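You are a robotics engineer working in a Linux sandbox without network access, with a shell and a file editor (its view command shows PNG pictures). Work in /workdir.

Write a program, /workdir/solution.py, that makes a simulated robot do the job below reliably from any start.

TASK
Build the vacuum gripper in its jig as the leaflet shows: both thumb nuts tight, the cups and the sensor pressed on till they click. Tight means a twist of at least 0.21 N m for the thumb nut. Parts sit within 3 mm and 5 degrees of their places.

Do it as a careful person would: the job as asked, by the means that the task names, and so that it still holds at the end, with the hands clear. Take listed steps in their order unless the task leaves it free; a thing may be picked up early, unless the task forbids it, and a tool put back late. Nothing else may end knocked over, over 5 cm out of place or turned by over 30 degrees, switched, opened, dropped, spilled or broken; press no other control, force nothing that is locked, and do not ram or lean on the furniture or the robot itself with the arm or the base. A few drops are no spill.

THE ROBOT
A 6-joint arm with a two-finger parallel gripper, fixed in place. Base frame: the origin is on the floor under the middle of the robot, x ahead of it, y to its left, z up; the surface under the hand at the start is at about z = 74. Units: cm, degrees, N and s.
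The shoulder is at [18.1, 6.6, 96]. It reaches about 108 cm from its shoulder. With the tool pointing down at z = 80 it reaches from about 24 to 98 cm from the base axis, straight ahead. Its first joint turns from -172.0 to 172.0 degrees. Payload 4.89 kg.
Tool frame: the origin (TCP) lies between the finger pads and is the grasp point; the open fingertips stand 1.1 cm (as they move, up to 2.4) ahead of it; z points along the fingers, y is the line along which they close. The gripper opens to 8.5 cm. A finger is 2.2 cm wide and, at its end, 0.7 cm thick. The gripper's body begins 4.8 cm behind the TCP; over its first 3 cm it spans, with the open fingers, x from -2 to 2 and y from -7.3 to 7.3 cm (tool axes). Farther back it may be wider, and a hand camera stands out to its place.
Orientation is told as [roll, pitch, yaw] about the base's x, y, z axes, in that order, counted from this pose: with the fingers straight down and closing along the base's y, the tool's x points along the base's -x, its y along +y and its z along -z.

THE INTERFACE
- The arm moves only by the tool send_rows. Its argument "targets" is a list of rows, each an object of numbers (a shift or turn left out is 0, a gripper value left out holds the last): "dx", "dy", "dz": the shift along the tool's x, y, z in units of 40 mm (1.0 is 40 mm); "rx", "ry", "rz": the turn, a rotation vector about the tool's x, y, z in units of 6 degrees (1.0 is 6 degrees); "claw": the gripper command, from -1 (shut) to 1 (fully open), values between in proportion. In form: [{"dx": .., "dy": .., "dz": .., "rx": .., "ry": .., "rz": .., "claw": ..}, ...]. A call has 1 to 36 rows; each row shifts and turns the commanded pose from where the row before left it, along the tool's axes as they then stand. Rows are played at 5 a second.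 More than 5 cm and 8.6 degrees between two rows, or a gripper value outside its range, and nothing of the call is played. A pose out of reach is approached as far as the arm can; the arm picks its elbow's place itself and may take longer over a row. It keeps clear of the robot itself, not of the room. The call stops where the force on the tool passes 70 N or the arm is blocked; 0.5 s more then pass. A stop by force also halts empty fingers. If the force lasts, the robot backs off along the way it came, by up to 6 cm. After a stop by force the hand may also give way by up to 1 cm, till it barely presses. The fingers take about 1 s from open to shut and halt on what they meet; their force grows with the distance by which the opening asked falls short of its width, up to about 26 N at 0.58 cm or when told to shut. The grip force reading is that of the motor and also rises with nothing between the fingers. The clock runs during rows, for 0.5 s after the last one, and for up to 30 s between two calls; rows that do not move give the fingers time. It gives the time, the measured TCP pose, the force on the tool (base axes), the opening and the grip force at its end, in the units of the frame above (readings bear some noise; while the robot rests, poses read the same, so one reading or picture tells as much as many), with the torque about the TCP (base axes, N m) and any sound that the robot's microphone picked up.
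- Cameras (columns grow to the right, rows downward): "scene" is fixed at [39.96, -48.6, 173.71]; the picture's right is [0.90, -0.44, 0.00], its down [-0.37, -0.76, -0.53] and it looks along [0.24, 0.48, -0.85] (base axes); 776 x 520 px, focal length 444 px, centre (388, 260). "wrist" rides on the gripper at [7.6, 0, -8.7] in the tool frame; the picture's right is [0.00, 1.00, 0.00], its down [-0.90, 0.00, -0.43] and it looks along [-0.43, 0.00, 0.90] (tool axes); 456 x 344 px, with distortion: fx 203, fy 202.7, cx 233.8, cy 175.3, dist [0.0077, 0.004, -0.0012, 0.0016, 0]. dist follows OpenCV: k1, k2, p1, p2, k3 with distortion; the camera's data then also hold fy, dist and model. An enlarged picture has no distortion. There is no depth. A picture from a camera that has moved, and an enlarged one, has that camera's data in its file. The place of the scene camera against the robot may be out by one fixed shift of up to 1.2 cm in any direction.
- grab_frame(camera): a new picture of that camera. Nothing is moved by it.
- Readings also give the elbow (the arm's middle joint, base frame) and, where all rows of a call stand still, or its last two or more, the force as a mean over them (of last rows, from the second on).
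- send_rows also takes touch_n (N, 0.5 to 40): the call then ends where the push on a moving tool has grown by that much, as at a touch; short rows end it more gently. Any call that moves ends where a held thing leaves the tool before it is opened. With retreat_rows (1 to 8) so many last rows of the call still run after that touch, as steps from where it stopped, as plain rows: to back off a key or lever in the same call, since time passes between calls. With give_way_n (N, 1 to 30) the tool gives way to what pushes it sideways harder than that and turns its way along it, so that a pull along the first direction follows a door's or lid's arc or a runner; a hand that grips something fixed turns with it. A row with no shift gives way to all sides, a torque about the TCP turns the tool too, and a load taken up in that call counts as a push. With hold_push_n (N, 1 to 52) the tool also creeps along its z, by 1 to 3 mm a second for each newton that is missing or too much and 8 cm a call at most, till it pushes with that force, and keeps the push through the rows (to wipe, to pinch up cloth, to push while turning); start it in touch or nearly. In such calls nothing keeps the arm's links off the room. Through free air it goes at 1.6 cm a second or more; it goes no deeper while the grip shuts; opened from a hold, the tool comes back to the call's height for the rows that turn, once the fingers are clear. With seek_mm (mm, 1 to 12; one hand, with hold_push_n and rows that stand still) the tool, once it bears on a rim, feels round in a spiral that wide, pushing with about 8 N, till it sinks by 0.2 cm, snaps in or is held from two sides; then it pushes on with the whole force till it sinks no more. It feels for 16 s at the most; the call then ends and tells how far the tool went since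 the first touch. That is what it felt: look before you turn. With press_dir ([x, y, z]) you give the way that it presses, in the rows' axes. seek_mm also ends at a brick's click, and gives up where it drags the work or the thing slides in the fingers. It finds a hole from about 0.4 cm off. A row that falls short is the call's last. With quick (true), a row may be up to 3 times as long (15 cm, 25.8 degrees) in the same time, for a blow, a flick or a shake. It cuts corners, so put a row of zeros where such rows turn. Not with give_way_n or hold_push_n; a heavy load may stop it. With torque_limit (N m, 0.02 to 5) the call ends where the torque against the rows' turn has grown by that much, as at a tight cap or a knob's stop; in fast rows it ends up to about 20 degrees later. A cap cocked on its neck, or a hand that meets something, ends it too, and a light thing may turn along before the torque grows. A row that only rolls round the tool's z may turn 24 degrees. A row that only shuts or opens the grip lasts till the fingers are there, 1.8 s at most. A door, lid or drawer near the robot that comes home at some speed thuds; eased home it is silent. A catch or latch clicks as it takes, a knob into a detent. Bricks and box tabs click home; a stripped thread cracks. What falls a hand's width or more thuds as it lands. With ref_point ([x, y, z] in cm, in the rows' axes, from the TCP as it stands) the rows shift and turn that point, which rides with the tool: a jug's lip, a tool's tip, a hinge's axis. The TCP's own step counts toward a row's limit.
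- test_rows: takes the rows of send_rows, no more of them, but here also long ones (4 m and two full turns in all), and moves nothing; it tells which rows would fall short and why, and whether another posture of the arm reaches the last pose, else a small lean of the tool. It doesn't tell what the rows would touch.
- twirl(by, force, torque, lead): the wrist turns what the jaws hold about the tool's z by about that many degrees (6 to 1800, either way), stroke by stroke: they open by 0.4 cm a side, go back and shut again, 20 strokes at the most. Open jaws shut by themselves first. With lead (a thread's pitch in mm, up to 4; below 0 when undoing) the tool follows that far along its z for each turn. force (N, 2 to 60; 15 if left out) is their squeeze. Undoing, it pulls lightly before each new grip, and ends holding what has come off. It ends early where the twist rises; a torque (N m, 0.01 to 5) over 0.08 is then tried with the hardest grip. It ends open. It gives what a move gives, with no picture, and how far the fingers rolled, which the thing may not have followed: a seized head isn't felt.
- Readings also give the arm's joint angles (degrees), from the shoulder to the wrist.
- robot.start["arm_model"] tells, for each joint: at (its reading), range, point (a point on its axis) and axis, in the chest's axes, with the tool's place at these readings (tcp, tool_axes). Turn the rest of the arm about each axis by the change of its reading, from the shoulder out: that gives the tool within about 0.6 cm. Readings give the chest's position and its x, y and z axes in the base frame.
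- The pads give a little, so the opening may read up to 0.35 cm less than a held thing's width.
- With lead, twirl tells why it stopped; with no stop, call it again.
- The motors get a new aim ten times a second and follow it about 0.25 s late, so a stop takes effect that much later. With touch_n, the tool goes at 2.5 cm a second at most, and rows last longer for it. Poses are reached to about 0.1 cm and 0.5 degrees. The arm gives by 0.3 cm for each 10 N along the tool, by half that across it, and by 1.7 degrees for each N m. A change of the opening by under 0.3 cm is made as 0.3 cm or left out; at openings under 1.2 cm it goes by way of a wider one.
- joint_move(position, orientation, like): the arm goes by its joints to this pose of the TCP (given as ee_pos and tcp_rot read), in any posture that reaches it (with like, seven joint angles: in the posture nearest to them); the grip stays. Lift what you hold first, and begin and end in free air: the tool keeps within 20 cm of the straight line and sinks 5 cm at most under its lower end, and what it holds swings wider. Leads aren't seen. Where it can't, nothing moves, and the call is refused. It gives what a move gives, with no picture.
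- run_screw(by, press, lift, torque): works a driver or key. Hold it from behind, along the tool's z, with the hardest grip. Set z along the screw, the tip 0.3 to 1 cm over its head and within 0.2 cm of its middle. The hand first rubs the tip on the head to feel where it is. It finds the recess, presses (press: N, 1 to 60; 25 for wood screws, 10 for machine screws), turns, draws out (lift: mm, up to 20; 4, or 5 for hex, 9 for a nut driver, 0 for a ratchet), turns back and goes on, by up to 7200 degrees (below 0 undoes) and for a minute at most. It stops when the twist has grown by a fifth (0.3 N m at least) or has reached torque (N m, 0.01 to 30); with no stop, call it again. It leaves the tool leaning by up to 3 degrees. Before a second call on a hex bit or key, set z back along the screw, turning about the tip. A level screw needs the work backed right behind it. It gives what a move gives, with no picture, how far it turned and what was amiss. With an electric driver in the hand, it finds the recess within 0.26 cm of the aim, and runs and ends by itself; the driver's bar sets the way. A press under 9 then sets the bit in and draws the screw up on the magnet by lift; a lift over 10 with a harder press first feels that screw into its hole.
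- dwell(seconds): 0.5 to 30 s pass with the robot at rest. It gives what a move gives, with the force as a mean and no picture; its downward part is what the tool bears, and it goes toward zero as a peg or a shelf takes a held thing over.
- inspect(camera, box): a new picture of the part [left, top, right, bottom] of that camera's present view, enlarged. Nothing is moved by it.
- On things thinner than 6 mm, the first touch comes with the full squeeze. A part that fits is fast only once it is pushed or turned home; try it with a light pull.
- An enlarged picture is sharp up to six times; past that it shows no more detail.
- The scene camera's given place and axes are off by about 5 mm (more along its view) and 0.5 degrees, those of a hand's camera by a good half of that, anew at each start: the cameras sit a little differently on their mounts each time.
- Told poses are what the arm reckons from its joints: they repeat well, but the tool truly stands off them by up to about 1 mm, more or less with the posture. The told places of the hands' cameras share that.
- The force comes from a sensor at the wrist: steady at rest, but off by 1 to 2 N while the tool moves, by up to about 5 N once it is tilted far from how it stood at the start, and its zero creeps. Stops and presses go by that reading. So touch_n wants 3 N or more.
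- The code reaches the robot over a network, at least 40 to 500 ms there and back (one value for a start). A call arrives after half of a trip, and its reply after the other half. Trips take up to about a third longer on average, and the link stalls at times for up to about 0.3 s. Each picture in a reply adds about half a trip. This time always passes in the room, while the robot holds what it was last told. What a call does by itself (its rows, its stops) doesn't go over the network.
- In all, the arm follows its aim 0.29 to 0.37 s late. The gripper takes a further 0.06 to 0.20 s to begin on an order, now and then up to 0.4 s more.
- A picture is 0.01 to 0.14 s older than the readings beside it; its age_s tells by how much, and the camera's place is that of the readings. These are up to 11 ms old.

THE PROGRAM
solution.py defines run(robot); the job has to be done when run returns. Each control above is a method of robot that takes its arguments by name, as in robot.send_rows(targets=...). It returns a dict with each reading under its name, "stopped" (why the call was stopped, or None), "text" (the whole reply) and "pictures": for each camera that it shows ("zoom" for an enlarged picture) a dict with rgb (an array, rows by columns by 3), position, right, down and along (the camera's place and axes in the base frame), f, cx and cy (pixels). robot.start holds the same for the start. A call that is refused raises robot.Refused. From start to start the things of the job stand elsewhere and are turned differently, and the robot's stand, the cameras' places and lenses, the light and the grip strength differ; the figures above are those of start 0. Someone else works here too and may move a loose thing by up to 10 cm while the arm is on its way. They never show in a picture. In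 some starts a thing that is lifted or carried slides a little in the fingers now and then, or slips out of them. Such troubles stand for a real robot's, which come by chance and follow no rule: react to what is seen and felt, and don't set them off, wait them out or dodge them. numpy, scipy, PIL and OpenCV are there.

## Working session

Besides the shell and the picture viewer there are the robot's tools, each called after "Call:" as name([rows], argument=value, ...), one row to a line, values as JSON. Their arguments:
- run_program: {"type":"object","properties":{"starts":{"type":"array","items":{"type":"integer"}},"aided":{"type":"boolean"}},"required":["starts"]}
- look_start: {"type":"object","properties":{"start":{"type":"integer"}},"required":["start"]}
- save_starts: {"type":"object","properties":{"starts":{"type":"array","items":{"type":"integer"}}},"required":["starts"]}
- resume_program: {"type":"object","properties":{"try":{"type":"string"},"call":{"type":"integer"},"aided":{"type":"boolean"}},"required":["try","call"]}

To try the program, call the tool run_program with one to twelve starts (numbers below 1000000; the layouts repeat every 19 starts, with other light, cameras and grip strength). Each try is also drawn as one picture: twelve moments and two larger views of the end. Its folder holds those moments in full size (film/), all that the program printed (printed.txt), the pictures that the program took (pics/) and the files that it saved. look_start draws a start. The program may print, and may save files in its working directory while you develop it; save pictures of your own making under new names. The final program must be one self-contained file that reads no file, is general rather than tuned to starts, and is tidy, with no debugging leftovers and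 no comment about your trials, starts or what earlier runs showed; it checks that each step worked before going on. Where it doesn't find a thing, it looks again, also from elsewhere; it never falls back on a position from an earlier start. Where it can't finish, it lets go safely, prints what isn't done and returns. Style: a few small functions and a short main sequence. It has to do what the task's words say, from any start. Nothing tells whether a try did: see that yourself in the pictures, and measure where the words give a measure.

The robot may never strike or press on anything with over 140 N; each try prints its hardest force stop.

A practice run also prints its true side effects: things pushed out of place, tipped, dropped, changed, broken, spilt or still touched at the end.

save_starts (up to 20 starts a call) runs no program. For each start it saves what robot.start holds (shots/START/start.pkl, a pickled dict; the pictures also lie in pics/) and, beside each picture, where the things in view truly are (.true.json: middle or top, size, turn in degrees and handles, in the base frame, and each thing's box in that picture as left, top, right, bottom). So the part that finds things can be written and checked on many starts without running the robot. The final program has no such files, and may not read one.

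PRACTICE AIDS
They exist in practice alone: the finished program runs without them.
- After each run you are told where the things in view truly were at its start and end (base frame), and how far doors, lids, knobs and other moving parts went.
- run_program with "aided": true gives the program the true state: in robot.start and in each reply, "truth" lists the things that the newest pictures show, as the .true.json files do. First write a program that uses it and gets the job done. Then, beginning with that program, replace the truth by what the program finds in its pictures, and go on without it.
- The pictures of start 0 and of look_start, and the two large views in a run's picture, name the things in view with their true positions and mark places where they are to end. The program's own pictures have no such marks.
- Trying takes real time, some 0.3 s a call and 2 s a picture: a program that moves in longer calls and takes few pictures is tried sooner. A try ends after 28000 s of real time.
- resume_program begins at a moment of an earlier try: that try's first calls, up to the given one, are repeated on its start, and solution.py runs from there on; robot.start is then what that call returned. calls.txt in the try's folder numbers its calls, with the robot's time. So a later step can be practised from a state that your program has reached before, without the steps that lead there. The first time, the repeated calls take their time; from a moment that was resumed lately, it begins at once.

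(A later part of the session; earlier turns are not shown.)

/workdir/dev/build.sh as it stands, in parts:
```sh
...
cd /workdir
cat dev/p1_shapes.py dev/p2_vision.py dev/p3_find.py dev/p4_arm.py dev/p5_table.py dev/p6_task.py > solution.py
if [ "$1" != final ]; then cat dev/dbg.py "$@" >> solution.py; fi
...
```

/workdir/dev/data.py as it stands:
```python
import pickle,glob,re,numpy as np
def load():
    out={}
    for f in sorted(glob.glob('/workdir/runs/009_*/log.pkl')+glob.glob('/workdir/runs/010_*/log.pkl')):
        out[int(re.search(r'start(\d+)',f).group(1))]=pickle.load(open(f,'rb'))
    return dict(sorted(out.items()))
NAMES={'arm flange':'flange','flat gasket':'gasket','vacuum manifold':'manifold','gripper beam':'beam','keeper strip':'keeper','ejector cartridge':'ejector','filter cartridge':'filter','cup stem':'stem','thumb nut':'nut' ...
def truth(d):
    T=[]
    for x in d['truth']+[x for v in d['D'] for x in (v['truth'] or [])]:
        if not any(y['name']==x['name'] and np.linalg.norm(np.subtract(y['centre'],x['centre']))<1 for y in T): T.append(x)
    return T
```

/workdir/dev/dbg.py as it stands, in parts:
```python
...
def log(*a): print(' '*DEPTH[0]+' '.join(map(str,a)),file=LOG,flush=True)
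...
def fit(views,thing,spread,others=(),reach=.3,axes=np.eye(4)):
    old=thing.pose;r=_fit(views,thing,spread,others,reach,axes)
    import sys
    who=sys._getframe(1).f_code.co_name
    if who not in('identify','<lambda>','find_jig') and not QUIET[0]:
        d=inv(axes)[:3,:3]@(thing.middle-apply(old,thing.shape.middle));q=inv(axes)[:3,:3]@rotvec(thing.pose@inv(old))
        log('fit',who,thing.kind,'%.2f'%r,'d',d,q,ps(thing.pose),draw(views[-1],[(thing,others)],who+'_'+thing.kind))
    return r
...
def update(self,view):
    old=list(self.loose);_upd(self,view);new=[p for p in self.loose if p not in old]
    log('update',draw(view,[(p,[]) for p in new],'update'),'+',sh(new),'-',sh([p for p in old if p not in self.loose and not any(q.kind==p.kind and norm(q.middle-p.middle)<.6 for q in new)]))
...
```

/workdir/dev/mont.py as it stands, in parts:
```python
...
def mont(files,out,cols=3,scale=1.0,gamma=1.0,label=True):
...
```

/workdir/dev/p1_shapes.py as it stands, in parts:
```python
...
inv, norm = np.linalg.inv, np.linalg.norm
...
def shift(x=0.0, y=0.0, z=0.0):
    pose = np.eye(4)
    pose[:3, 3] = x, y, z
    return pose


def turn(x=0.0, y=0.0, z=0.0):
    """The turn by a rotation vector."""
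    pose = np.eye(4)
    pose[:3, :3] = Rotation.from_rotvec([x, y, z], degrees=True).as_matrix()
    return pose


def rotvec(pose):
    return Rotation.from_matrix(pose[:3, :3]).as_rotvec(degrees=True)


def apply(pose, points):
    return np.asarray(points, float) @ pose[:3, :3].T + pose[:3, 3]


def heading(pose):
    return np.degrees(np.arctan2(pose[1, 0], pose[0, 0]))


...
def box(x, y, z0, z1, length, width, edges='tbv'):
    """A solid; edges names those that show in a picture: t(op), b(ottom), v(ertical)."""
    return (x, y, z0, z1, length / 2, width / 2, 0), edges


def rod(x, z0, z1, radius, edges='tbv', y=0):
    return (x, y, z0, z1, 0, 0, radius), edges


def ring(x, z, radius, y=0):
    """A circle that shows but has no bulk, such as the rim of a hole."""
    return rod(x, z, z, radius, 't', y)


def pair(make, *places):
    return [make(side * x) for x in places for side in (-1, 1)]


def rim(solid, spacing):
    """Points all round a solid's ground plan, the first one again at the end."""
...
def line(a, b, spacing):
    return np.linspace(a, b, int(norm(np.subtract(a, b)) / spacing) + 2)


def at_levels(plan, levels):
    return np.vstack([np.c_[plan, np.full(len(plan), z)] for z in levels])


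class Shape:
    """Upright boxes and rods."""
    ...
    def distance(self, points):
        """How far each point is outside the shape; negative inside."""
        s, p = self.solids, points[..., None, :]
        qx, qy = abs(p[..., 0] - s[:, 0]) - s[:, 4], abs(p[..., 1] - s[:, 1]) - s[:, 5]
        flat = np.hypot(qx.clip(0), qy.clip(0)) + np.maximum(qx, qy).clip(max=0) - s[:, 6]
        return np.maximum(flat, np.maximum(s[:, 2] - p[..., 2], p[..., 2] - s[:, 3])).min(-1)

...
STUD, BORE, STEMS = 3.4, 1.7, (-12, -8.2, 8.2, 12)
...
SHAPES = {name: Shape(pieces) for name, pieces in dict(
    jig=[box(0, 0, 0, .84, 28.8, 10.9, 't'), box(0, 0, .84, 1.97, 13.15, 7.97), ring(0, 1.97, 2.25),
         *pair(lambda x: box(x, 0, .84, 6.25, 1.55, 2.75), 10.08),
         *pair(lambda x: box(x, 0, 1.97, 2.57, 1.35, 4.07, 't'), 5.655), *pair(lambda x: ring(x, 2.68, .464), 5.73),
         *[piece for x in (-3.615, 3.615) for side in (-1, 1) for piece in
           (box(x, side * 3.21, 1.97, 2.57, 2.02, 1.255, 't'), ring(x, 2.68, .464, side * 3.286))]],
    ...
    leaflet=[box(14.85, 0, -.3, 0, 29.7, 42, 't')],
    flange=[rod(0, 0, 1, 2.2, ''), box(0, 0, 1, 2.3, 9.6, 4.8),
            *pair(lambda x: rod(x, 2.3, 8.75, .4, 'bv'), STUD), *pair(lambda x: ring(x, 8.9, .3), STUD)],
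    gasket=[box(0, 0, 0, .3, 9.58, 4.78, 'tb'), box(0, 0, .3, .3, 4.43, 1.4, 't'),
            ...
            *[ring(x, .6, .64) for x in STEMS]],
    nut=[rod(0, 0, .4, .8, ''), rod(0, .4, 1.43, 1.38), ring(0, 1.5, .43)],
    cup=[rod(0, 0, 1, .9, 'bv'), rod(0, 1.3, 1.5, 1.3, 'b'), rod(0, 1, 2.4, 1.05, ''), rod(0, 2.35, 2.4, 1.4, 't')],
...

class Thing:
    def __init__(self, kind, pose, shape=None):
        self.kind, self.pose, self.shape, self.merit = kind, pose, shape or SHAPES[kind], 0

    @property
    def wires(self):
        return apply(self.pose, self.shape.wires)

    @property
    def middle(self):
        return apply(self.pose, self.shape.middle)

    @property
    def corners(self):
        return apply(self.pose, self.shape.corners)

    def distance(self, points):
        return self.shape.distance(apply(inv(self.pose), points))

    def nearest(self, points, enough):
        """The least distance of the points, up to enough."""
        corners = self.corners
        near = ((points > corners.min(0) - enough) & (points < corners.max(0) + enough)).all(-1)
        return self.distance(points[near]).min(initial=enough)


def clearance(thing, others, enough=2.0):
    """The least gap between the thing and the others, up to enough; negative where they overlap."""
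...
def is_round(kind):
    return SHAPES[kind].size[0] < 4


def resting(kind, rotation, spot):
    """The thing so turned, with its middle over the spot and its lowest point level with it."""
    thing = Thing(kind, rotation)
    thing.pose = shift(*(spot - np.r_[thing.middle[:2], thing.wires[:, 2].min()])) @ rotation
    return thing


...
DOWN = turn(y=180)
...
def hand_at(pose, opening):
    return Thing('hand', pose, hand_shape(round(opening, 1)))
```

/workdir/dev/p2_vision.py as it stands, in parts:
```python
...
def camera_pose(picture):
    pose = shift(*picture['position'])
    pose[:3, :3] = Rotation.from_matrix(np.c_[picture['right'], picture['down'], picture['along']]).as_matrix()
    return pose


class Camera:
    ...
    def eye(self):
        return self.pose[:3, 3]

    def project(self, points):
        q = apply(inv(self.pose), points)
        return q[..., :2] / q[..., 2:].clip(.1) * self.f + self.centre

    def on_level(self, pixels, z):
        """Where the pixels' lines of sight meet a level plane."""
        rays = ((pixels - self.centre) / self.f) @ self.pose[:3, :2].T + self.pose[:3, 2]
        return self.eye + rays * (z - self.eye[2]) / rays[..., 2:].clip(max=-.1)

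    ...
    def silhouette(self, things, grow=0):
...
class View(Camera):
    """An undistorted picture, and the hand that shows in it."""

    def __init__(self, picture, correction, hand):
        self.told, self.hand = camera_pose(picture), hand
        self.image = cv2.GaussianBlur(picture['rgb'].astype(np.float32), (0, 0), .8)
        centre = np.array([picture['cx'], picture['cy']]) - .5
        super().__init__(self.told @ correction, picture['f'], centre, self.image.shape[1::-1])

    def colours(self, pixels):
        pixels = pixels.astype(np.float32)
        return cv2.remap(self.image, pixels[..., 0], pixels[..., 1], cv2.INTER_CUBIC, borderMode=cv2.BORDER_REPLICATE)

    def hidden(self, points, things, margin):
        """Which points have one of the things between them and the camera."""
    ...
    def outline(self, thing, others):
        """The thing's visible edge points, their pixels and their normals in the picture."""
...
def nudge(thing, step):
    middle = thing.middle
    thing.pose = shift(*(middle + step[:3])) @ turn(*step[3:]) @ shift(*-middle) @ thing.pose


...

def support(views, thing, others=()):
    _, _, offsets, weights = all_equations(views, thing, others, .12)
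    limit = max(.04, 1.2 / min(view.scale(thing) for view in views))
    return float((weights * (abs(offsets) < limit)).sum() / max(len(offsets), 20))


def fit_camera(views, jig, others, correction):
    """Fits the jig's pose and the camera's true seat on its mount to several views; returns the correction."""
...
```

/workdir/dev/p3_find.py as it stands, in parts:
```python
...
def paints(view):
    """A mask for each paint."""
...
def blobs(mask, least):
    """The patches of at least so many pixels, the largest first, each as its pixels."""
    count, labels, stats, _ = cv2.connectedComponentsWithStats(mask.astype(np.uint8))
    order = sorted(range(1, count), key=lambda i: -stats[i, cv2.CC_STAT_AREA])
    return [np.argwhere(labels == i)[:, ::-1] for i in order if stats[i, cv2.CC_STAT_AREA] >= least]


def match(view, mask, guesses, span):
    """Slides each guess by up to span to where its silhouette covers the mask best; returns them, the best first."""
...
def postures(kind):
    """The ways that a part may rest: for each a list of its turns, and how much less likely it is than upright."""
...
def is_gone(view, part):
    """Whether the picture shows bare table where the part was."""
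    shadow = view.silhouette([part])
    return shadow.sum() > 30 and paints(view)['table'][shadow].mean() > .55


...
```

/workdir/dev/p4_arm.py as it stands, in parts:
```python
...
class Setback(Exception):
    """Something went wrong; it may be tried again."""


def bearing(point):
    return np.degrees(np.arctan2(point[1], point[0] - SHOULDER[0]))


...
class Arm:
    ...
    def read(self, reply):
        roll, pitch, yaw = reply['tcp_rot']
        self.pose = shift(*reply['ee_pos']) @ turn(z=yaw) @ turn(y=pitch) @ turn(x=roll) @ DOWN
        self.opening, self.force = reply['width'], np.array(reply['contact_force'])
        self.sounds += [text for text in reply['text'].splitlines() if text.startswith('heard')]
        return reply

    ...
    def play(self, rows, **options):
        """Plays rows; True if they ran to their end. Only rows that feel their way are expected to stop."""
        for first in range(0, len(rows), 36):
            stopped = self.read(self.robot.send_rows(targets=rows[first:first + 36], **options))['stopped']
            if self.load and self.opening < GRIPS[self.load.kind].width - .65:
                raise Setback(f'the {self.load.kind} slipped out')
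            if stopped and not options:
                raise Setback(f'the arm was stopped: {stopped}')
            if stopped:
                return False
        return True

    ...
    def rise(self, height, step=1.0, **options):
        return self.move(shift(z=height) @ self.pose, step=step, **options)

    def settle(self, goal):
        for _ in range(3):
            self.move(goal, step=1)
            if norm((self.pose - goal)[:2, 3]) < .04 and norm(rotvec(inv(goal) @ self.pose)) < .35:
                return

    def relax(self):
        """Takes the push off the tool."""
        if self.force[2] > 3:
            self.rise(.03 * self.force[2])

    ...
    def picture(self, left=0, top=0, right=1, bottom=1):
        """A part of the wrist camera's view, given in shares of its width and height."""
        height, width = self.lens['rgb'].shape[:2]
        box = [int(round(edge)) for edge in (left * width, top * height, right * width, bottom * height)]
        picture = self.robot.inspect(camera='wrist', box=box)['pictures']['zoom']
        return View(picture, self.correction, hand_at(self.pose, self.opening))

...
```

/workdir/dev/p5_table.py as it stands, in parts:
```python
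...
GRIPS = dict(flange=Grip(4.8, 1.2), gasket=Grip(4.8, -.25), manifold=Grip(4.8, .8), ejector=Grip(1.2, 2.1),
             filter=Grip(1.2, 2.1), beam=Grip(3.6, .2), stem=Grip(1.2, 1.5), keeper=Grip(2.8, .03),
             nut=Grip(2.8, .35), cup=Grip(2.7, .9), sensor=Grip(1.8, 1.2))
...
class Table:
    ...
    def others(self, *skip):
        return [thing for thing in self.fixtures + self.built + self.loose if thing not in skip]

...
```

View /workdir/tmp/v.png

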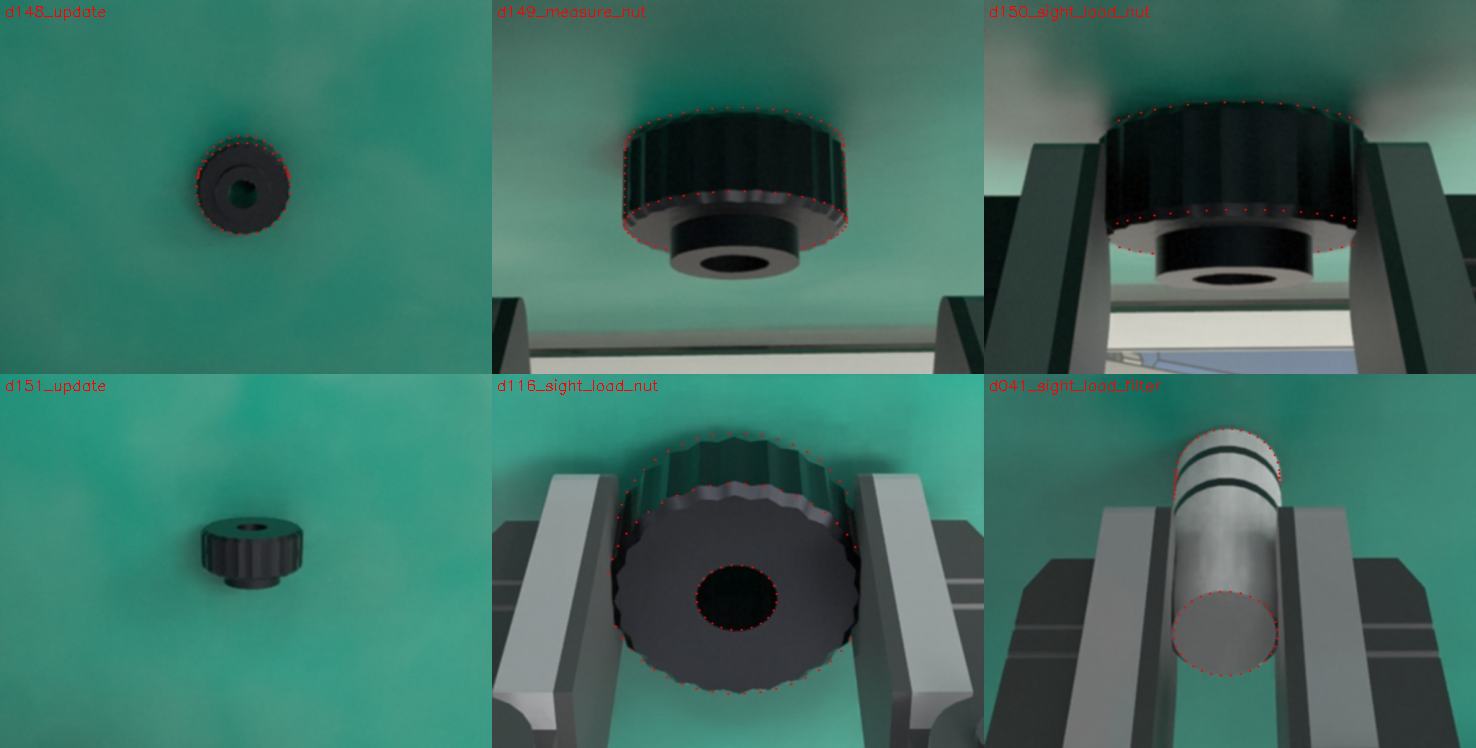

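```bash
cd /workdir && cat > dev/rl.py <<'EOF'
"""offline access to a run: Run(dir).view(call) etc."""
import re,json,sys,os,pickle,glob,numpy as np
exec(''.join(open(f).read() for f in sorted(glob.glob('/workdir/dev/p[1-9]_*.py'))))
np.set_printoptions(precision=2,suppress=True,linewidth=200)
def ps(T): return '(%.2f %.2f %.2f|%.1f %.1f %.1f)'%(*T[:3,3],*Rotation.from_matrix(T[:3,:3]).as_euler('xyz',degrees=True))
import warnings;warnings.simplefilter('ignore')
class Run:
    def __init__(s,name):
        s.d=d='/workdir/runs/%s/'%name;s.R={};s.W={};s.lines=open(d+'log.txt').read().split('\n');s.D={};last=0
        for l in s.lines:
            m=re.match(r'\s*\. (\d+) \((\S+) (\S+) (\S+)\|(\S+) (\S+) (\S+)\).* w([\d.]+) t',l)
            if m:
                v=list(map(float,m.groups()[1:]));last=int(m[1]);s.R[last]=shift(*v[:3])@turn(z=v[5])@turn(y=v[4])@turn(x=v[3])@DOWN;s.W[last]=v[6]
            for k in re.findall(r' d(\d\d\d)\b',l): s.D[int(k)]=last+1
        s.P=dict(zip([int(l.split()[0]) for l in open(d+'calls.txt') if 'inspect' in l],sorted(glob.glob(d+'pics/*_zoom.json'),key=lambda f:int(os.path.basename(f).split('_')[0]))))
        s.st=s.state(0);s.mount,s.corr,s.level=s.st['mount'],s.st['corr'],s.st['level']
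    def state(s,k):
        st=pickle.load(open(s.d+'state%02d.pkl'%k,'rb'))
        for n in('fixtures','built','loose'):
            L=[]
            for kind,pose,merit in st[n]: t=Thing(kind,pose);t.merit=merit;L.append(t)
            st[n]=L
        return st
    def pic(s,n):
        j=json.load(open(s.P[n]));j['rgb']=cv2.imread(s.P[n][:-4]+'png')[:,:,::-1];return j
    def view(s,n,reading=False,corr=None):
        k=max(k for k in s.R if k<n);j=s.pic(n)
        if reading:
            T=s.R[k]@s.mount;j.update(position=T[:3,3],right=T[:3,0],down=T[:3,1],along=T[:3,2])
        return View(j,s.corr if corr is None else corr,hand_at(s.R[k],s.W[k]))
def draw(view,things,scale=1.5):
    im=cv2.resize(((view.image[:,:,::-1].clip(0,255)/255.)**.8*255).astype(np.uint8),None,fx=scale,fy=scale,interpolation=cv2.INTER_CUBIC)
    for k,(t,o) in enumerate(things):
        U=view.outline(t,o)[1]
        for u in U: cv2.circle(im,tuple(np.round(((u+.5)*scale-.5)*8).astype(int).tolist()),8,[(0,0,255),(255,0,255),(0,255,255)][k%3],-1,cv2.LINE_AA,3)
    return im
EOF
cat > tmp/c2.py <<'EOF'
exec(open('/workdir/dev/rl.py').read())
for s in (1,2,3,10):
    r=Run('011_start%d'%s);st=r.st
    cal=[n for n in r.P if 20<=n<=32][:6]
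    for reading in (False,True):
        V=[r.view(n,reading,np.eye(4)) for n in cal];jig=copy.copy(st['fixtures'][0])
        corr=fit_camera(V,jig,st['loose'],np.eye(4));corr=fit_camera(V,jig,st['loose'],corr)
        D=[]
        for v in V:
            j=copy.copy(jig);fit([v],j,[.3,.3,.001,.001,.001,1],st['loose'],.25);D.append(np.r_[(j.pose-jig.pose)[:2,3],heading(j.pose)-heading(jig.pose)])
        print(s,reading,'corr',ps(corr),'jig',ps(jig.pose),'sup %.2f'%support(V,jig),'scatter',np.std(D,0).round(3))
EOF
python3 tmp/c2.py
```

```text
1 False corr (-0.11 0.03 -0.08|-0.2 -0.3 0.8) jig (71.99 1.96 73.96|-0.0 0.0 89.3) sup 0.96 scatter [0.01 0.01 0.03]
1 True corr (-0.19 -0.03 -0.03|-0.3 0.0 0.2) jig (72.00 2.01 73.96|-0.0 0.0 89.9) sup 0.95 scatter [0.01 0.01 0.01]
2 False corr (-0.03 -0.04 0.01|-0.1 0.2 -0.1) jig (66.99 -17.97 73.92|-0.0 0.0 89.9) sup 0.94 scatter [0.   0.01 0.03]
2 True corr (-0.04 0.01 -0.00|-0.0 0.2 -0.0) jig (66.99 -18.01 73.93|-0.0 0.0 89.7) sup 0.94 scatter [0.01 0.01 0.07]
3 False corr (0.11 -0.15 -0.24|-0.1 -0.1 0.2) jig (72.10 -7.92 74.02|0.0 -0.0 90.0) sup 0.96 scatter [0.01 0.02 0.01]
3 True corr (0.09 -0.13 -0.28|0.1 0.0 -0.0) jig (72.05 -7.93 74.01|0.0 -0.0 90.3) sup 0.96 scatter [0.01 0.01 0.03]
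10 False corr (-0.18 0.11 -0.46|0.1 -0.4 0.3) jig (77.11 1.92 73.97|0.0 0.0 89.6) sup 0.96 scatter [0.01 0.01 0.01]
10 True corr (-0.18 0.08 -0.50|0.2 -0.2 0.0) jig (77.01 1.96 74.00|0.0 0.0 89.9) sup 0.97 scatter [0.02 0.01 0.04]
```

```bash
cd /workdir
cat > tmp/c3.py <<'EOF'
exec(open('/workdir/dev/rl.py').read())
r=Run('011_start1');st=r.state(12);v=r.view(r.D[151],True)
m=paints(v);print({k:int(x.sum()) for k,x in m.items()})
scale=v.f/(v.eye[2]-r.level);print(scale,.25*2.76**2*scale**2)
px=blobs(m['black'],200)[0];print(len(px))
size=SHAPES['nut'].size;patch=v.on_level(px,r.level+.7);spot=np.r_[patch.mean(0)[:2],r.level];ims=[]
for turns,doubt in postures('nut'):
    G=match(v,m['black'].astype(float),[resting('nut',t,spot) for t in turns],2.5)
    for p in G[:4]:
        a=p.merit;b=fit([v],p,[.3,.3,.01,.01,.01,4],[],.4);print('%.2f %.2f'%(a,b),ps(p.pose));ims.append(draw(v,[(p,[])],1)[110:240,170:310])
ims.append(np.dstack([m['black'].astype(np.uint8)*255]*3)[110:240,170:310])
r=Run('011_start2')
for d in (61,62):
    v=r.view(r.D[d],True);k=max(k for k in r.R if k<r.D[d]);T=r.R[k]
    for dz in (0,.4,.6):
        b=Thing('beam',(r.R[162]@shift(z=0) if 0 else np.eye(4)))
        b.pose=T@shift(z=2.52+dz)@DOWN;s=fit([v],b,[.5,.2,.5,1,3,1],[],.4,T);print(d,'%.2f'%s,ps(DOWN@inv(T)@b.pose))
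sys.path.insert(0,'dev');import mont;mont.mont(ims,'tmp/v.png',4,2.2)
EOF
python3 tmp/c3.py
```

```text
{'table': 155252, 'violet': 0, 'navy': 0, 'sky': 0, 'grey': 0, 'black': 3098, 'red': 0, 'orange': 0, 'yellow': 0, 'brass': 0}
32.222324533994865 1977.2970009836117
3024
0.41 0.34 (58.99 26.20 73.96|0.0 -0.0 -0.0)
0.50 0.29 (59.40 26.79 75.34|139.6 90.0 0.0)
0.48 0.34 (59.87 25.85 75.34|-159.6 90.0 0.0)
0.48 0.35 (59.79 26.50 75.34|158.5 90.0 0.0)
0.48 0.23 (59.48 25.62 75.34|-141.6 90.0 0.0)
0.41 0.38 (58.81 26.15 75.39|-180.0 0.0 -0.0)
61 0.98 (0.02 0.02 -2.54|0.0 0.3 0.0)
61 0.99 (0.02 0.02 -2.54|0.1 0.4 0.0)
61 0.99 (0.02 0.02 -2.54|0.1 0.3 0.0)
62 0.94 (0.04 0.02 -3.05|0.1 0.3 -0.1)
62 0.94 (0.04 0.02 -3.05|0.1 0.3 -0.1)
62 0.94 (0.04 0.02 -3.06|0.1 0.3 -0.1)
```

View /workdir/tmp/v.png

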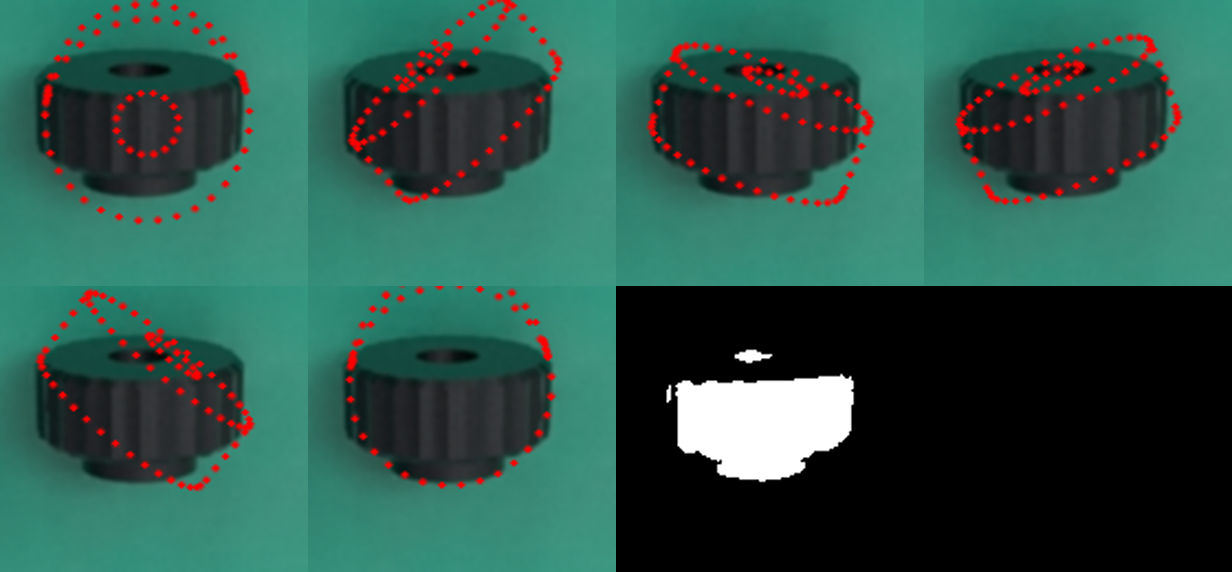

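```bash
cd /workdir && cat > tmp/c4.py <<'EOF'
exec(open('/workdir/dev/rl.py').read())
sys.path.insert(0,'dev');import data
def noise(v):
    g=norm(v.image[1:-1,2:]-v.image[1:-1,:-2],axis=2)/2
    t=paints(v)['table'][1:-1,1:-1]
    return np.percentile(g[t],[50,90]).round(1) if t.any() else None, np.median(g).round(1), np.median(v.image[...,1][1:-1,1:-1][t]).round()
for s in (1,2,3,10):
    r=Run('011_start%d'%s);print(s,[noise(r.view(r.D[d],True)) for d in (9,10,24,32)])
for s,d in data.load().items():
    v=View(d['D'][2]['pic'],np.eye(4),None);print(s,noise(v),end='; ')
r=Run('011_start2');v=r.view(r.D[24],True);m=Thing('manifold',shift(67.54,4.79,73.92)@turn(z=138.8))
cv2.imwrite('tmp/v.png',draw(v,[(m,[])]));print(is_gone(v,m))
EOF
python3 tmp/c4.py
```

```text
1 [(array([0.6, 1.5]), np.float32(0.7), np.float32(101.0)), (array([0.6, 2. ]), np.float32(0.7), np.float32(90.0)), (array([0.6, 1.5]), np.float32(0.7), np.float32(89.0)), (array([0.6, 1.6]), np.float32(0.6), np.float32(98.0))]
2 [(array([0.9, 2.2]), np.float32(0.9), np.float32(124.0)), (array([0.8, 2.3]), np.float32(0.9), np.float32(102.0)), (array([0.8, 1.8]), np.float32(0.8), np.float32(107.0)), (array([0.9, 3. ]), np.float32(1.1), np.float32(107.0))]
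3 [(array([0.6, 1.5]), np.float32(0.6), np.float32(131.0)), (array([0.6, 2.7]), np.float32(0.6), np.float32(118.0)), (array([0.6, 2.2]), np.float32(0.7), np.float32(117.0)), (array([0.4, 0.9]), np.float32(0.4), np.float32(90.0))]
10 [(array([0.8, 2.9]), np.float32(0.9), np.float32(159.0)), (array([0.8, 4.1]), np.float32(0.8), np.float32(139.0)), (array([0.6, 1.5]), np.float32(0.6), np.float32(137.0)), (array([0.6, 1.5]), np.float32(0.6), np.float32(119.0))]
0 (array([0.9, 2.1]), np.float32(0.9), np.float32(109.0)); 1 (array([0.7, 1.6]), np.float32(0.7), np.float32(102.0)); 2 (array([0.8, 1.8]), np.float32(0.8), np.float32(94.0)); 3 (array([0.6, 1.5]), np.float32(0.6), np.float32(103.0)); 4 (array([0.8, 1.9]), np.float32(0.8), np.float32(102.0)); 5 (array([1. , 2.3]), np.float32(1.1), np.float32(104.0)); 6 (array([0.7, 1.7]), np.float32(0.7), np.float32(115.0)); 7 (array([0.5, 1.3]), np.float32(0.5), np.float32(116.0)); 8 (array([0.8, 1.8]), np.float32(0.8), np.float32(102.0)); 9 (array([0.7, 1.7]), np.float32(0.7), np.float32(107.0)); 10 (array([0.8, 1.9]), np.float32(0.8), np.float32(135.0)); 11 (array([0.7, 1.6]), np.float32(0.7), np.float32(92.0)); 12 (array([0.9, 2. ]), np.float32(0.9), np.float32(119.0)); 13 (array([0.7, 1.8]), np.float32(0.7), np.float32(106.0)); 17 (array([0.7, 1.8]), np.float32(0.7), np.float32(130.0)); 18 (array([1.1, 2.5]), np.float32(1.2), np.float32(115.0)); True
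```

View /workdir/tmp/v.png

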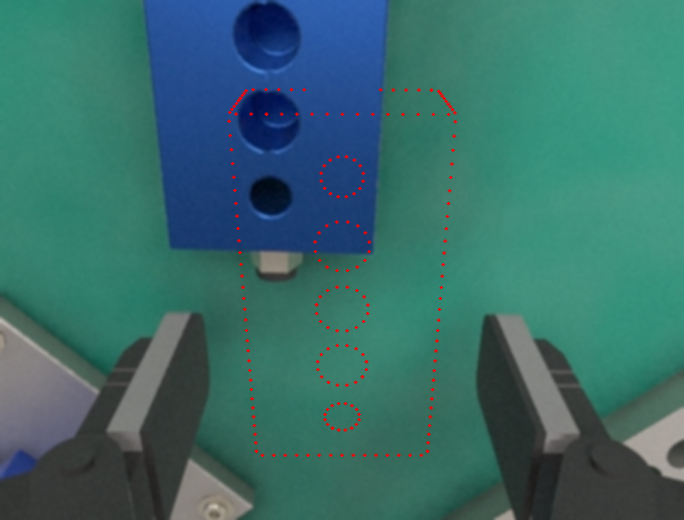

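```bash
cd /workdir && mkdir -p bak/v1 && cp dev/p*.py dev/dbg.py bak/v1/ && python3 - <<'EOF'
import re
def sub(f,a,b,n=1):
    s=open(f).read();assert s.count(a)>=1,(f,a);open(f,'w').write(s.replace(a,b) if n==0 else s.replace(a,b,n))
f='dev/p1_shapes.py'
sub(f,"""    flange=[rod(0, 0, 1, 2.2, ''), box(0, 0, 1, 2.3, 9.6, 4.8),
            *pair(lambda x: rod(x, 2.3, 8.75, .4, 'bv'), STUD), *pair(lambda x: ring(x, 8.9, .3), STUD)],""",
"""    flange=[rod(0, 0, 1, 2.2, ''), box(0, 0, 1, 2.38, 9.6, 4.8),
            *pair(lambda x: rod(x, 2.38, 8.85, .4, 'bv'), STUD), *pair(lambda x: ring(x, 9, .3), STUD)],""")
sub(f,"nut=[rod(0, 0, .4, .8, ''), rod(0, .4, 1.43, 1.38), ring(0, 1.5, .43)],",
      "nut=[rod(0, 0, .4, .8, 'bv'), ring(0, 0, .43), rod(0, .45, 1.43, 1.38), ring(0, 1.5, .43)],")
sub(f,"""

class Thing:""","""
# The leaflet's steps. x: the place along the jig; z: the height of the part's foot over the table when it is home;
# entry: how far above home the part first meets the others.
Step = namedtuple('Step', 'kind x z entry')
STEPS = [Step('flange', 0, 1.0, 1.1), Step('gasket', 0, 3.4, 6.6), Step('manifold', 0, 3.7, 6.3),
         Step('ejector', -BORE, 4.3, 2.0), Step('filter', 0, 4.3, 2.0), Step('ejector', BORE, 4.3, 2.0),
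         Step('beam', 0, 6.3, 3.7), *[Step('stem', x, 6.6, .9) for x in STEMS], Step('keeper', 0, 7.5, 3.45),
         Step('nut', -STUD, 8.1, 1.9), Step('nut', STUD, 8.1, 1.9), *[Step('cup', x, 10.2, .75) for x in STEMS],
         Step('sensor', 0, 7.6, .5)]


@functools.lru_cache
def stack_shape(count):
    \"\"\"The parts of the first so many steps, put together.\"\"\"
    return Shape([((x + step.x, y, z0 + step.z, z1 + step.z, *rest), edges) for step in STEPS[:count]
                  for (x, y, z0, z1, *rest), edges in SHAPES[step.kind].pieces])


class Thing:""")
sub(f,"""def resting(kind""","""def is_long(kind):
    return SHAPES[kind].size[0] > 20


def resting(kind""")

f='dev/p2_vision.py'
sub(f,'''    """An undistorted picture, and the hand that shows in it."""

    def __init__(self, picture, correction, hand):
        self.told, self.hand = camera_pose(picture), hand
''','''    """An undistorted picture, and the hand that shows in it; told is the camera's pose before its correction."""

    def __init__(self, picture, told, correction, hand):
        self.told, self.hand = told, hand
''')
sub(f,'''def support(views''','''def fit_again(views, thing, moves, spread, others=(), reach=.3, axes=np.eye(4)):
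    """Fits the thing; unless it fits well, does so also after each of the moves and keeps a clearly better fit."""
    guesses = [copy.copy(thing) for _ in moves]
    first = best = fit(views, thing, spread, others, reach, axes)
    for guess, move in zip(guesses * (first < .88), moves):
        nudge(guess, np.kron(np.eye(2), axes[:3, :3]) @ move)
        share = fit(views, guess, spread, others, reach, axes)
        if share > max(best, first + .08):
            thing.pose, best = guess.pose, share
    return best


def shifts(direction, distances):
    return [np.r_[np.multiply(direction, distance), 0, 0, 0] for distance in distances]


def support(views''')
EOF
cat > dev/p3_find.py <<'EOF'


# ---------------------------------------------------------------- finding things in pictures

# Each paint's ranges of log(red / green), log(blue / green) and log(green / the table's green).
PAINTS = dict(table=(-9, -.33, -.42, -.02, -9, 9), violet=(-.42, .3, .5, 9, -9, 9), navy=(-9, -.42, .35, 9, -9, 9),
              sky=(-1.2, -.28, .1, .55, -.9, 9), grey=(-.3, .25, -.25, .25, -.55, 9), black=(-.45, .3, -.3, .3, -9, -.35),
              red=(.6, 9, -.45, .6, -9, 9), orange=(.38, 1.3, -9, -.4, -9, 9), yellow=(-.2, .35, -9, -.5, -9, 9),
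              brass=(-9, .4, -9, -.45, -9, 9))
PAINT_OF = dict(keeper='red', manifold='navy', beam='grey', flange='grey', gasket='black', sensor='orange',
                cup='sky', stem='brass', ejector='yellow', filter='grey', nut='black')
# What a part cannot be told from by its paint; anything else that is not named hides it wholly.
STANDS_OUT = dict(jig=('keeper', 'gasket', 'sensor', 'cup', 'stem', 'ejector', 'nut'),
                  racks=('keeper', 'manifold', 'beam', 'flange', 'sensor', 'cup', 'stem', 'ejector'),
                  rests=('keeper', 'manifold', 'beam', 'flange', 'gasket', 'sensor', 'cup', 'stem', 'ejector'),
                  flange=('gasket', 'manifold', 'ejector'), gasket=('manifold', 'ejector', 'filter', 'beam', 'stem'),
                  manifold=('ejector', 'filter', 'beam', 'stem', 'keeper', 'nut', 'sensor'),
                  beam=('stem', 'keeper', 'nut', 'cup', 'sensor'), keeper=('nut', 'cup', 'sensor'),
                  stem=('keeper', 'nut', 'cup'), ejector=('beam', 'keeper', 'nut', 'cup', 'sensor'),
                  filter=('ejector', 'stem', 'keeper', 'nut', 'cup', 'sensor'), nut=('cup', 'sensor'), cup=('sensor',))
UNKNOWN = .4


def paints(view):
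    """A mask for each paint."""
    logs = np.log(view.image.clip(0) + 3)
    red, blue, light = logs[..., 0] - logs[..., 1], logs[..., 2] - logs[..., 1], logs[..., 1]
    green = (red < -.4) & (blue > -.5) & (blue < .05)
    if green.any():
        blue, light = blue - np.median(blue[green]) - .2, light - np.median(light[green])
    masks = {name: (red > a) & (red < b) & (blue > c) & (blue < d) & (light > e) & (light < f)
             for name, (a, b, c, d, e, f) in PAINTS.items()}
    masks['mirror'] = masks['table'] & (light < -.6)
    return masks


def paint_mask(masks, kind):
    """Where a part of the kind may show: the sensor has a steel body, and a nut's gloss mirrors the table."""
    return masks[PAINT_OF[kind]] | masks[dict(sensor='grey', nut='mirror').get(kind, PAINT_OF[kind])]


def blobs(mask, least):
    """The patches of at least so many pixels, the largest first, each as its pixels."""
    count, labels, stats, _ = cv2.connectedComponentsWithStats(mask.astype(np.uint8))
    order = sorted(range(1, count), key=lambda i: -stats[i, cv2.CC_STAT_AREA])
    return [np.argwhere(labels == i)[:, ::-1] for i in order if stats[i, cv2.CC_STAT_AREA] >= least]


def match(view, mask, guesses, span):
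    """Slides each guess by up to span to where its silhouette covers the mask best; returns them, the best first."""
    middle, size = guesses[0].middle, guesses[0].shape.size
    scale = np.clip(14 / size[1], 2.5, 9)
    slide = int(span * scale) + 1
    half = int((.6 * norm(size) + size[2] / 2 + .5) * scale) + slide
    above = Camera(shift(*view.eye) @ turn(x=180), scale * (view.eye[2] - middle[2]), 0, (2 * half + 1,) * 2)
    above.centre = half - above.project(middle)
    pixels = view.project(above.on_level(np.dstack(np.indices(above.size)[::-1]), middle[2])).astype(np.float32)
    plan = cv2.remap(mask.astype(np.float32), pixels[..., 0], pixels[..., 1], cv2.INTER_LINEAR, borderValue=UNKNOWN)
    for guess in guesses:
        inside = above.silhouette([guess])[slide:-slide, slide:-slide].astype(np.float32)
        border = cv2.dilate(inside, np.ones((5, 5))) - inside
        scores = cv2.matchTemplate(plan, inside / (inside.sum() + 1) - border / (border.sum() + 1), cv2.TM_CCORR)
        _, guess.merit, _, (column, row) = cv2.minMaxLoc(scores)
        guess.pose = shift((column - slide) / scale, (slide - row) / scale) @ guess.pose
    return sorted(guesses, key=lambda guess: -guess.merit)


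def postures(kind):
    """The ways that a part may rest: for each a list of its turns, and how much less likely it is than upright."""
    if is_round(kind):
        lying = [turn(z=yaw) @ turn(y=dict(stem=94, cup=85).get(kind, 90)) for yaw in range(0, 360, 15)]
        return [([np.eye(4)], 0), (lying, .1)] + [([turn(x=180)], .08)] * (kind in ('cup', 'nut', 'sensor'))
    rolls = (0, -33, 33) if kind == 'keeper' else (0,)
    step = 4 if is_long(kind) else 9
    return [([turn(z=yaw) @ turn(x=roll) for yaw in range(0, 180, step)], .1 * bool(roll)) for roll in rolls]


def lift_onto(view, thing, solids):
    """Slides the thing up its line of sight till it is no longer sunk in what stands there."""
    ray = view.eye - thing.middle
    if clearance(thing, solids, .1) < -min(thing.shape.size[2] / 8, .2):
        while clearance(thing, solids, .1) < -.02:
            thing.pose = shift(*(ray * .1 / ray[2])) @ thing.pose


def level_seen(view, pixel, level, solids):
    """The height at which the pixel's line of sight first meets one of the solids, or else the table."""
    points = line(view.eye, view.on_level(pixel, level), .1)
    met = np.any([thing.distance(points) < 0 for thing in solids], axis=0)
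    return points[met, 2].max(initial=level)


def identify(view, mask, kind, pixels, level, fixed):
    """The part of this kind that explains a patch best."""
    size, solids = SHAPES[kind].size, [thing for thing in fixed if thing.kind != 'leaflet']
    top = level_seen(view, pixels.mean(0), level, solids)
    options = [Thing(kind, np.eye(4))]
    for z, (turns, doubt) in itertools.product([level] + [top] * (level + 1.5 < top < view.eye[2] - 10), postures(kind)):
        patch = view.on_level(pixels, z + min(size) / 2)
        spot, span = np.r_[patch.mean(0)[:2], z], np.clip(np.ptp(patch, axis=0).max() / 2, size[0] / 3 + 1.5, 11)
        parts = match(view, mask, [resting(kind, rotation, spot) for rotation in turns], span)
        for part in parts[:6 if is_round(kind) else 1]:
            if part.merit > max(.4, parts[0].merit - .25, max(option.merit for option in options) - 1 + doubt) or \
                    part is parts[0] and part.merit > .4:
                lift_onto(view, part, solids)
                share = fit([view], part, [.3, .3, .01, .01, .01, 6], fixed, .4)
                options.append(copy.copy(part))
                options[-1].merit += share - doubt
    return max(options, key=lambda part: part.merit)


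def detect(view, level, fixed, kinds):
    """What may be loose parts of these kinds in a picture; level is the table's height, fixed all else that may show."""
    masks, scale = paints(view), view.f / (view.eye[2] - level)
    grow, table = int(.25 * scale) + 1, np.zeros(view.size[::-1], np.uint8)
    patches = blobs(masks['table'], 1000)
    if patches:
        cv2.fillConvexPoly(table, cv2.convexHull(np.vstack(patches).astype(np.int32)), 1)
    shadows = [(thing.kind, view.silhouette([thing], grow)) for thing in (view.hand, *fixed)]
    table = (table > 0) | view.silhouette([thing for thing in fixed if thing.kind == 'jig'], grow)
    found = []
    for kind in filter(kinds.__contains__, PAINT_OF):
        unknown = np.any([~table, view.silhouette([part for part in found if part.kind != 'stem'], grow),
                          *(shadow for other, shadow in shadows if kind not in STANDS_OUT.get(other, ()))], axis=0)
        mask = np.where(unknown, UNKNOWN, paint_mask(masks, kind))
        least = (.12 if kind in ('sensor', 'nut') else .25) * min(SHAPES[kind].size[:2].prod(), 30) * scale ** 2
        for pixels in blobs(masks[PAINT_OF[kind]] & ~unknown, least):
            while len(pixels) > least:
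                part = identify(view, mask, kind, pixels, level, fixed)
                covered = view.silhouette([part], grow)
                left = pixels[~covered[pixels[:, 1], pixels[:, 0]]]
                if part.merit < 1.1 or len(pixels) - len(left) < least:
                    break
                part.merit += min(scale, 25) / 100
                found.append(part)
                pixels, mask[covered] = left, UNKNOWN
    return found


def merge(known, found):
    """Of parts that would fill the same space, keeps the best seen."""
    kept = []
    for part in sorted(known + found, key=lambda part: -part.merit):
        if clearance(part, kept, .1) > -.1 and all(other.distance(part.middle) > .4 for other in kept):
            kept.append(part)
    return kept


def is_gone(view, part):
    """Whether the picture shows bare table where the part was."""
    shadow, masks = view.silhouette([part]), paints(view)
    return shadow.sum() > 30 and (masks['table'] & ~masks['mirror'])[shadow].mean() > .55


def shows_paint(view, part, others):
    """Whether the picture has the part's paint where its top and sides should be seen."""
    points = apply(part.pose, np.vstack([at_levels(rim(solid, .3), line(*solid[2:4], .2)) for solid in part.shape.solids]))
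    points = points + (part.middle - points) * .12
    points = points[view.inside(view.project(points))]
    points = points[~view.hidden(points, [view.hand, *others], 0)]
    columns, rows = view.project(points).astype(int).T
    return paint_mask(paints(view), part.kind)[rows, columns].sum() / (len(points) + 1)


def is_upside_down(view, cartridge):
    """A cartridge's two dark O-rings lie near its foot."""
    eye = apply(inv(cartridge.pose), view.eye)
    angles = np.arctan2(eye[1], eye[0]) + np.linspace(-.7, .7, 9)
    levels = np.arange(.3, 1.45, .04)
    dips = []
    for z in (levels, 3.1 - levels):
        points = apply(cartridge.pose, at_levels(.6 * np.c_[np.cos(angles), np.sin(angles)], z))
        green = np.median(view.colours(view.project(points).reshape(len(z), -1, 2))[..., 1], axis=1)
        dips.append(1 - green.min() / np.median(green))
    return dips[1] > max(.25, 2 * dips[0])


def find_jig(view, level):
    masks = paints(view)
    for pixels in blobs(cv2.morphologyEx(masks['violet'].astype(np.uint8), cv2.MORPH_CLOSE, np.ones((3, 3))), 300)[:3]:
        spot = view.on_level(pixels.mean(0), level + 2) - [0, 0, 2]
        jig = match(view, ~masks['table'], [resting('jig', turn(z=yaw), spot) for yaw in range(45, 136, 3)], 3)[0]
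        if fit([view], jig, [1, 1, .01, .01, .01, 3], reach=.5) > .6:
            return jig


def find_leaflet(views, jig):
    """The leaflet leans back behind the jig; its outline is sought against the table, without its print."""
    blanks = [copy.copy(view) for view in views]
    for view in blanks:
        view.image = cv2.GaussianBlur(np.dstack([paints(view)['table'].astype(np.float32) * 50] * 3), (0, 0), 1)
    guesses = [Thing('leaflet', jig.pose @ shift(x, y) @ turn(z=-90) @ turn(y=-61))
               for x in (-10, -5, 0, 5, 10) for y in (-16, -21)]
    return max(guesses, key=lambda guess: fit(blanks, guess, [4, 4, .01, .01, .01, 8], reach=4))
EOF
python3 - <<'EOF'
def sub(f,a,b,n=1):
    s=open(f).read();assert s.count(a)>=1,(f,a);open(f,'w').write(s.replace(a,b) if n==0 else s.replace(a,b,n))
f='/workdir/dev/p3_find.py'
sub(f,"""        for part in parts[:6 if is_round(kind) else 1]:
            if part.merit > max(.4, parts[0].merit - .25, max(option.merit for option in options) - 1 + doubt) or \\
                    part is parts[0] and part.merit > .4:
                lift_onto(view, part, solids)
                share = fit([view], part, [.3, .3, .01, .01, .01, 6], fixed, .4)
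                options.append(copy.copy(part))
                options[-1].merit += share - doubt
    return max(options, key=lambda part: part.merit)
""","""        for part in parts[:6 if is_round(kind) else 1]:
            if part.merit > max(.4, best.merit - 1 + doubt):
                lift_onto(view, part, solids)
                part.merit += fit([view], part, [.3, .3, .01, .01, .01, 6], fixed, .4) - doubt
                best = max(best, part, key=lambda part: part.merit)
    return best
""")
sub(f,"    options = [Thing(kind, np.eye(4))]\n","    best = Thing(kind, np.eye(4))\n")
sub(f,"# What a part cannot be told from by its paint; anything else that is not named hides it wholly.","# The parts whose paint stands out against a fixture or a part that is built in.")
f='/workdir/dev/p4_arm.py'
sub(f,'''    """Something went wrong; it may be tried again."""
''','''    """Something went wrong; it may be tried again."""


class Defeat(Exception):
    """The job cannot be finished."""
''')
sub(f,"""            stopped = self.read(self.robot.send_rows(targets=rows[first:first + 36], **options))['stopped']
            if self.load and self.opening < GRIPS[self.load.kind].width - .65:
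                raise Setback(f'the {self.load.kind} slipped out')
""","""            load, before = self.load, self.opening
            stopped = self.read(self.robot.send_rows(targets=rows[first:first + 36], **options))['stopped']
            if load and (self.opening < before - .45 or 'left the tool' in str(stopped)):
                self.load = load if self.opening > .3 else None
                raise Setback(f'the {load.kind} slipped')
""")
sub(f,"""        for _ in range(3):
            self.move(goal, step=1)
            if norm((self.pose - goal)[:2, 3]) < .04 and norm(rotvec(inv(goal) @ self.pose)) < .35:
                return
""","""        for tolerance in (.04, .05, .06, .08, .1):
            self.move(goal, step=1)
            if norm((self.pose - goal)[:2, 3]) < tolerance and norm(rotvec(inv(goal) @ self.pose)) < 9 * tolerance:
                return
""")
sub(f,"self.rise(.03 * self.force[2])","self.rise(.04 * self.force[2])")
sub(f,"return View(picture, self.correction, hand_at","return View(picture, self.pose @ self.mount, self.correction, hand_at")
f='/workdir/dev/rl.py'
sub(f,"""        if reading:
            T=s.R[k]@s.mount;j.update(position=T[:3,3],right=T[:3,0],down=T[:3,1],along=T[:3,2])
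        return View(j,s.corr""","""        return View(j,s.R[k]@s.mount if reading else camera_pose(j),s.corr""")
sub(f,"def view(s,n,reading=False","def view(s,n,reading=True")
EOF
cat tmp/det.py
```

```text
import sys,time;sys.path.insert(0,'dev')
import data,mont,pickle
exec(''.join(open(f'dev/{f}.py').read() for f in('p1_shapes','p2_vision','p3_find')))
A=data.load();C=pickle.load(open('tmp/cal.pkl','rb'));R={};ims=[]
COUNT=dict(ejector=2,stem=4,nut=2,cup=4)
def judge(p,T):
    m=[i for i,x in enumerate(T) if data.NAMES[x['name']]==p.kind and norm(p.middle-x['centre'])<1.2 and abs(tilt(p.pose)-x['tilt'])<25]
    return m[0] if m else -1 if p.kind in('cup','sensor') and tilt(p.pose)<5 else None
for k,d in A.items():
    if len(sys.argv)>1 and str(k) not in sys.argv[1:]: continue
    t0=time.time()
    Vs=[View(v['pic'],np.eye(4),Thing('hand',v['pose'],hand_shape(8.5))) for v in d['D']]
    jig=find_jig(Vs[0],74);leaf=find_leaflet(Vs[:1],jig);l2=find_leaflet(Vs[7:9],jig)
    fixed=[jig,Thing('racks',jig.pose),Thing('rests',jig.pose),leaf]
    T=data.truth(d);good=[];bad=[];known=[]
    for vi,V in enumerate(Vs[2:]):
        found=detect(V,74,fixed);known=merge(known,found)
        for p in found:
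            p.rec=(p.kind,vi,p.middle.round(1).tolist(),round(tilt(p.pose)),round(p.cover,2),round(p.merit,2),round(float(p.olive),2))
            (bad if judge(p,T) is None else good).append(p.rec)
    hit=[judge(p,T) for p in known]
    print(k,'%.1fs'%(time.time()-t0),(leaf.pose-jig.pose)[:2,3].round(1),round(heading(leaf.pose),1),(l2.pose-leaf.pose)[:2,3].round(1),round(heading(l2.pose),1),len(known),'missed',[(T[i]['name'],T[i]['centre']) for i in range(len(T)) if i not in hit],'bad',[p.rec for p,h in zip(known,hit) if h is None])
    R[k]=(good,bad)
for kind in PAINT_OF:
    g=np.array([r[4:] for k in R for r in R[k][0] if r[0]==kind]);b=np.array([r[4:] for k in R for r in R[k][1] if r[0]==kind]).reshape(-1,3)
    print(kind,len(g),np.percentile(g,[2,15,50,98],axis=0).T.round(2).tolist() if len(g) else '','bad',len(b),np.percentile(b,[5,50,100],axis=0).T.round(2).tolist() if len(b) else '')
```

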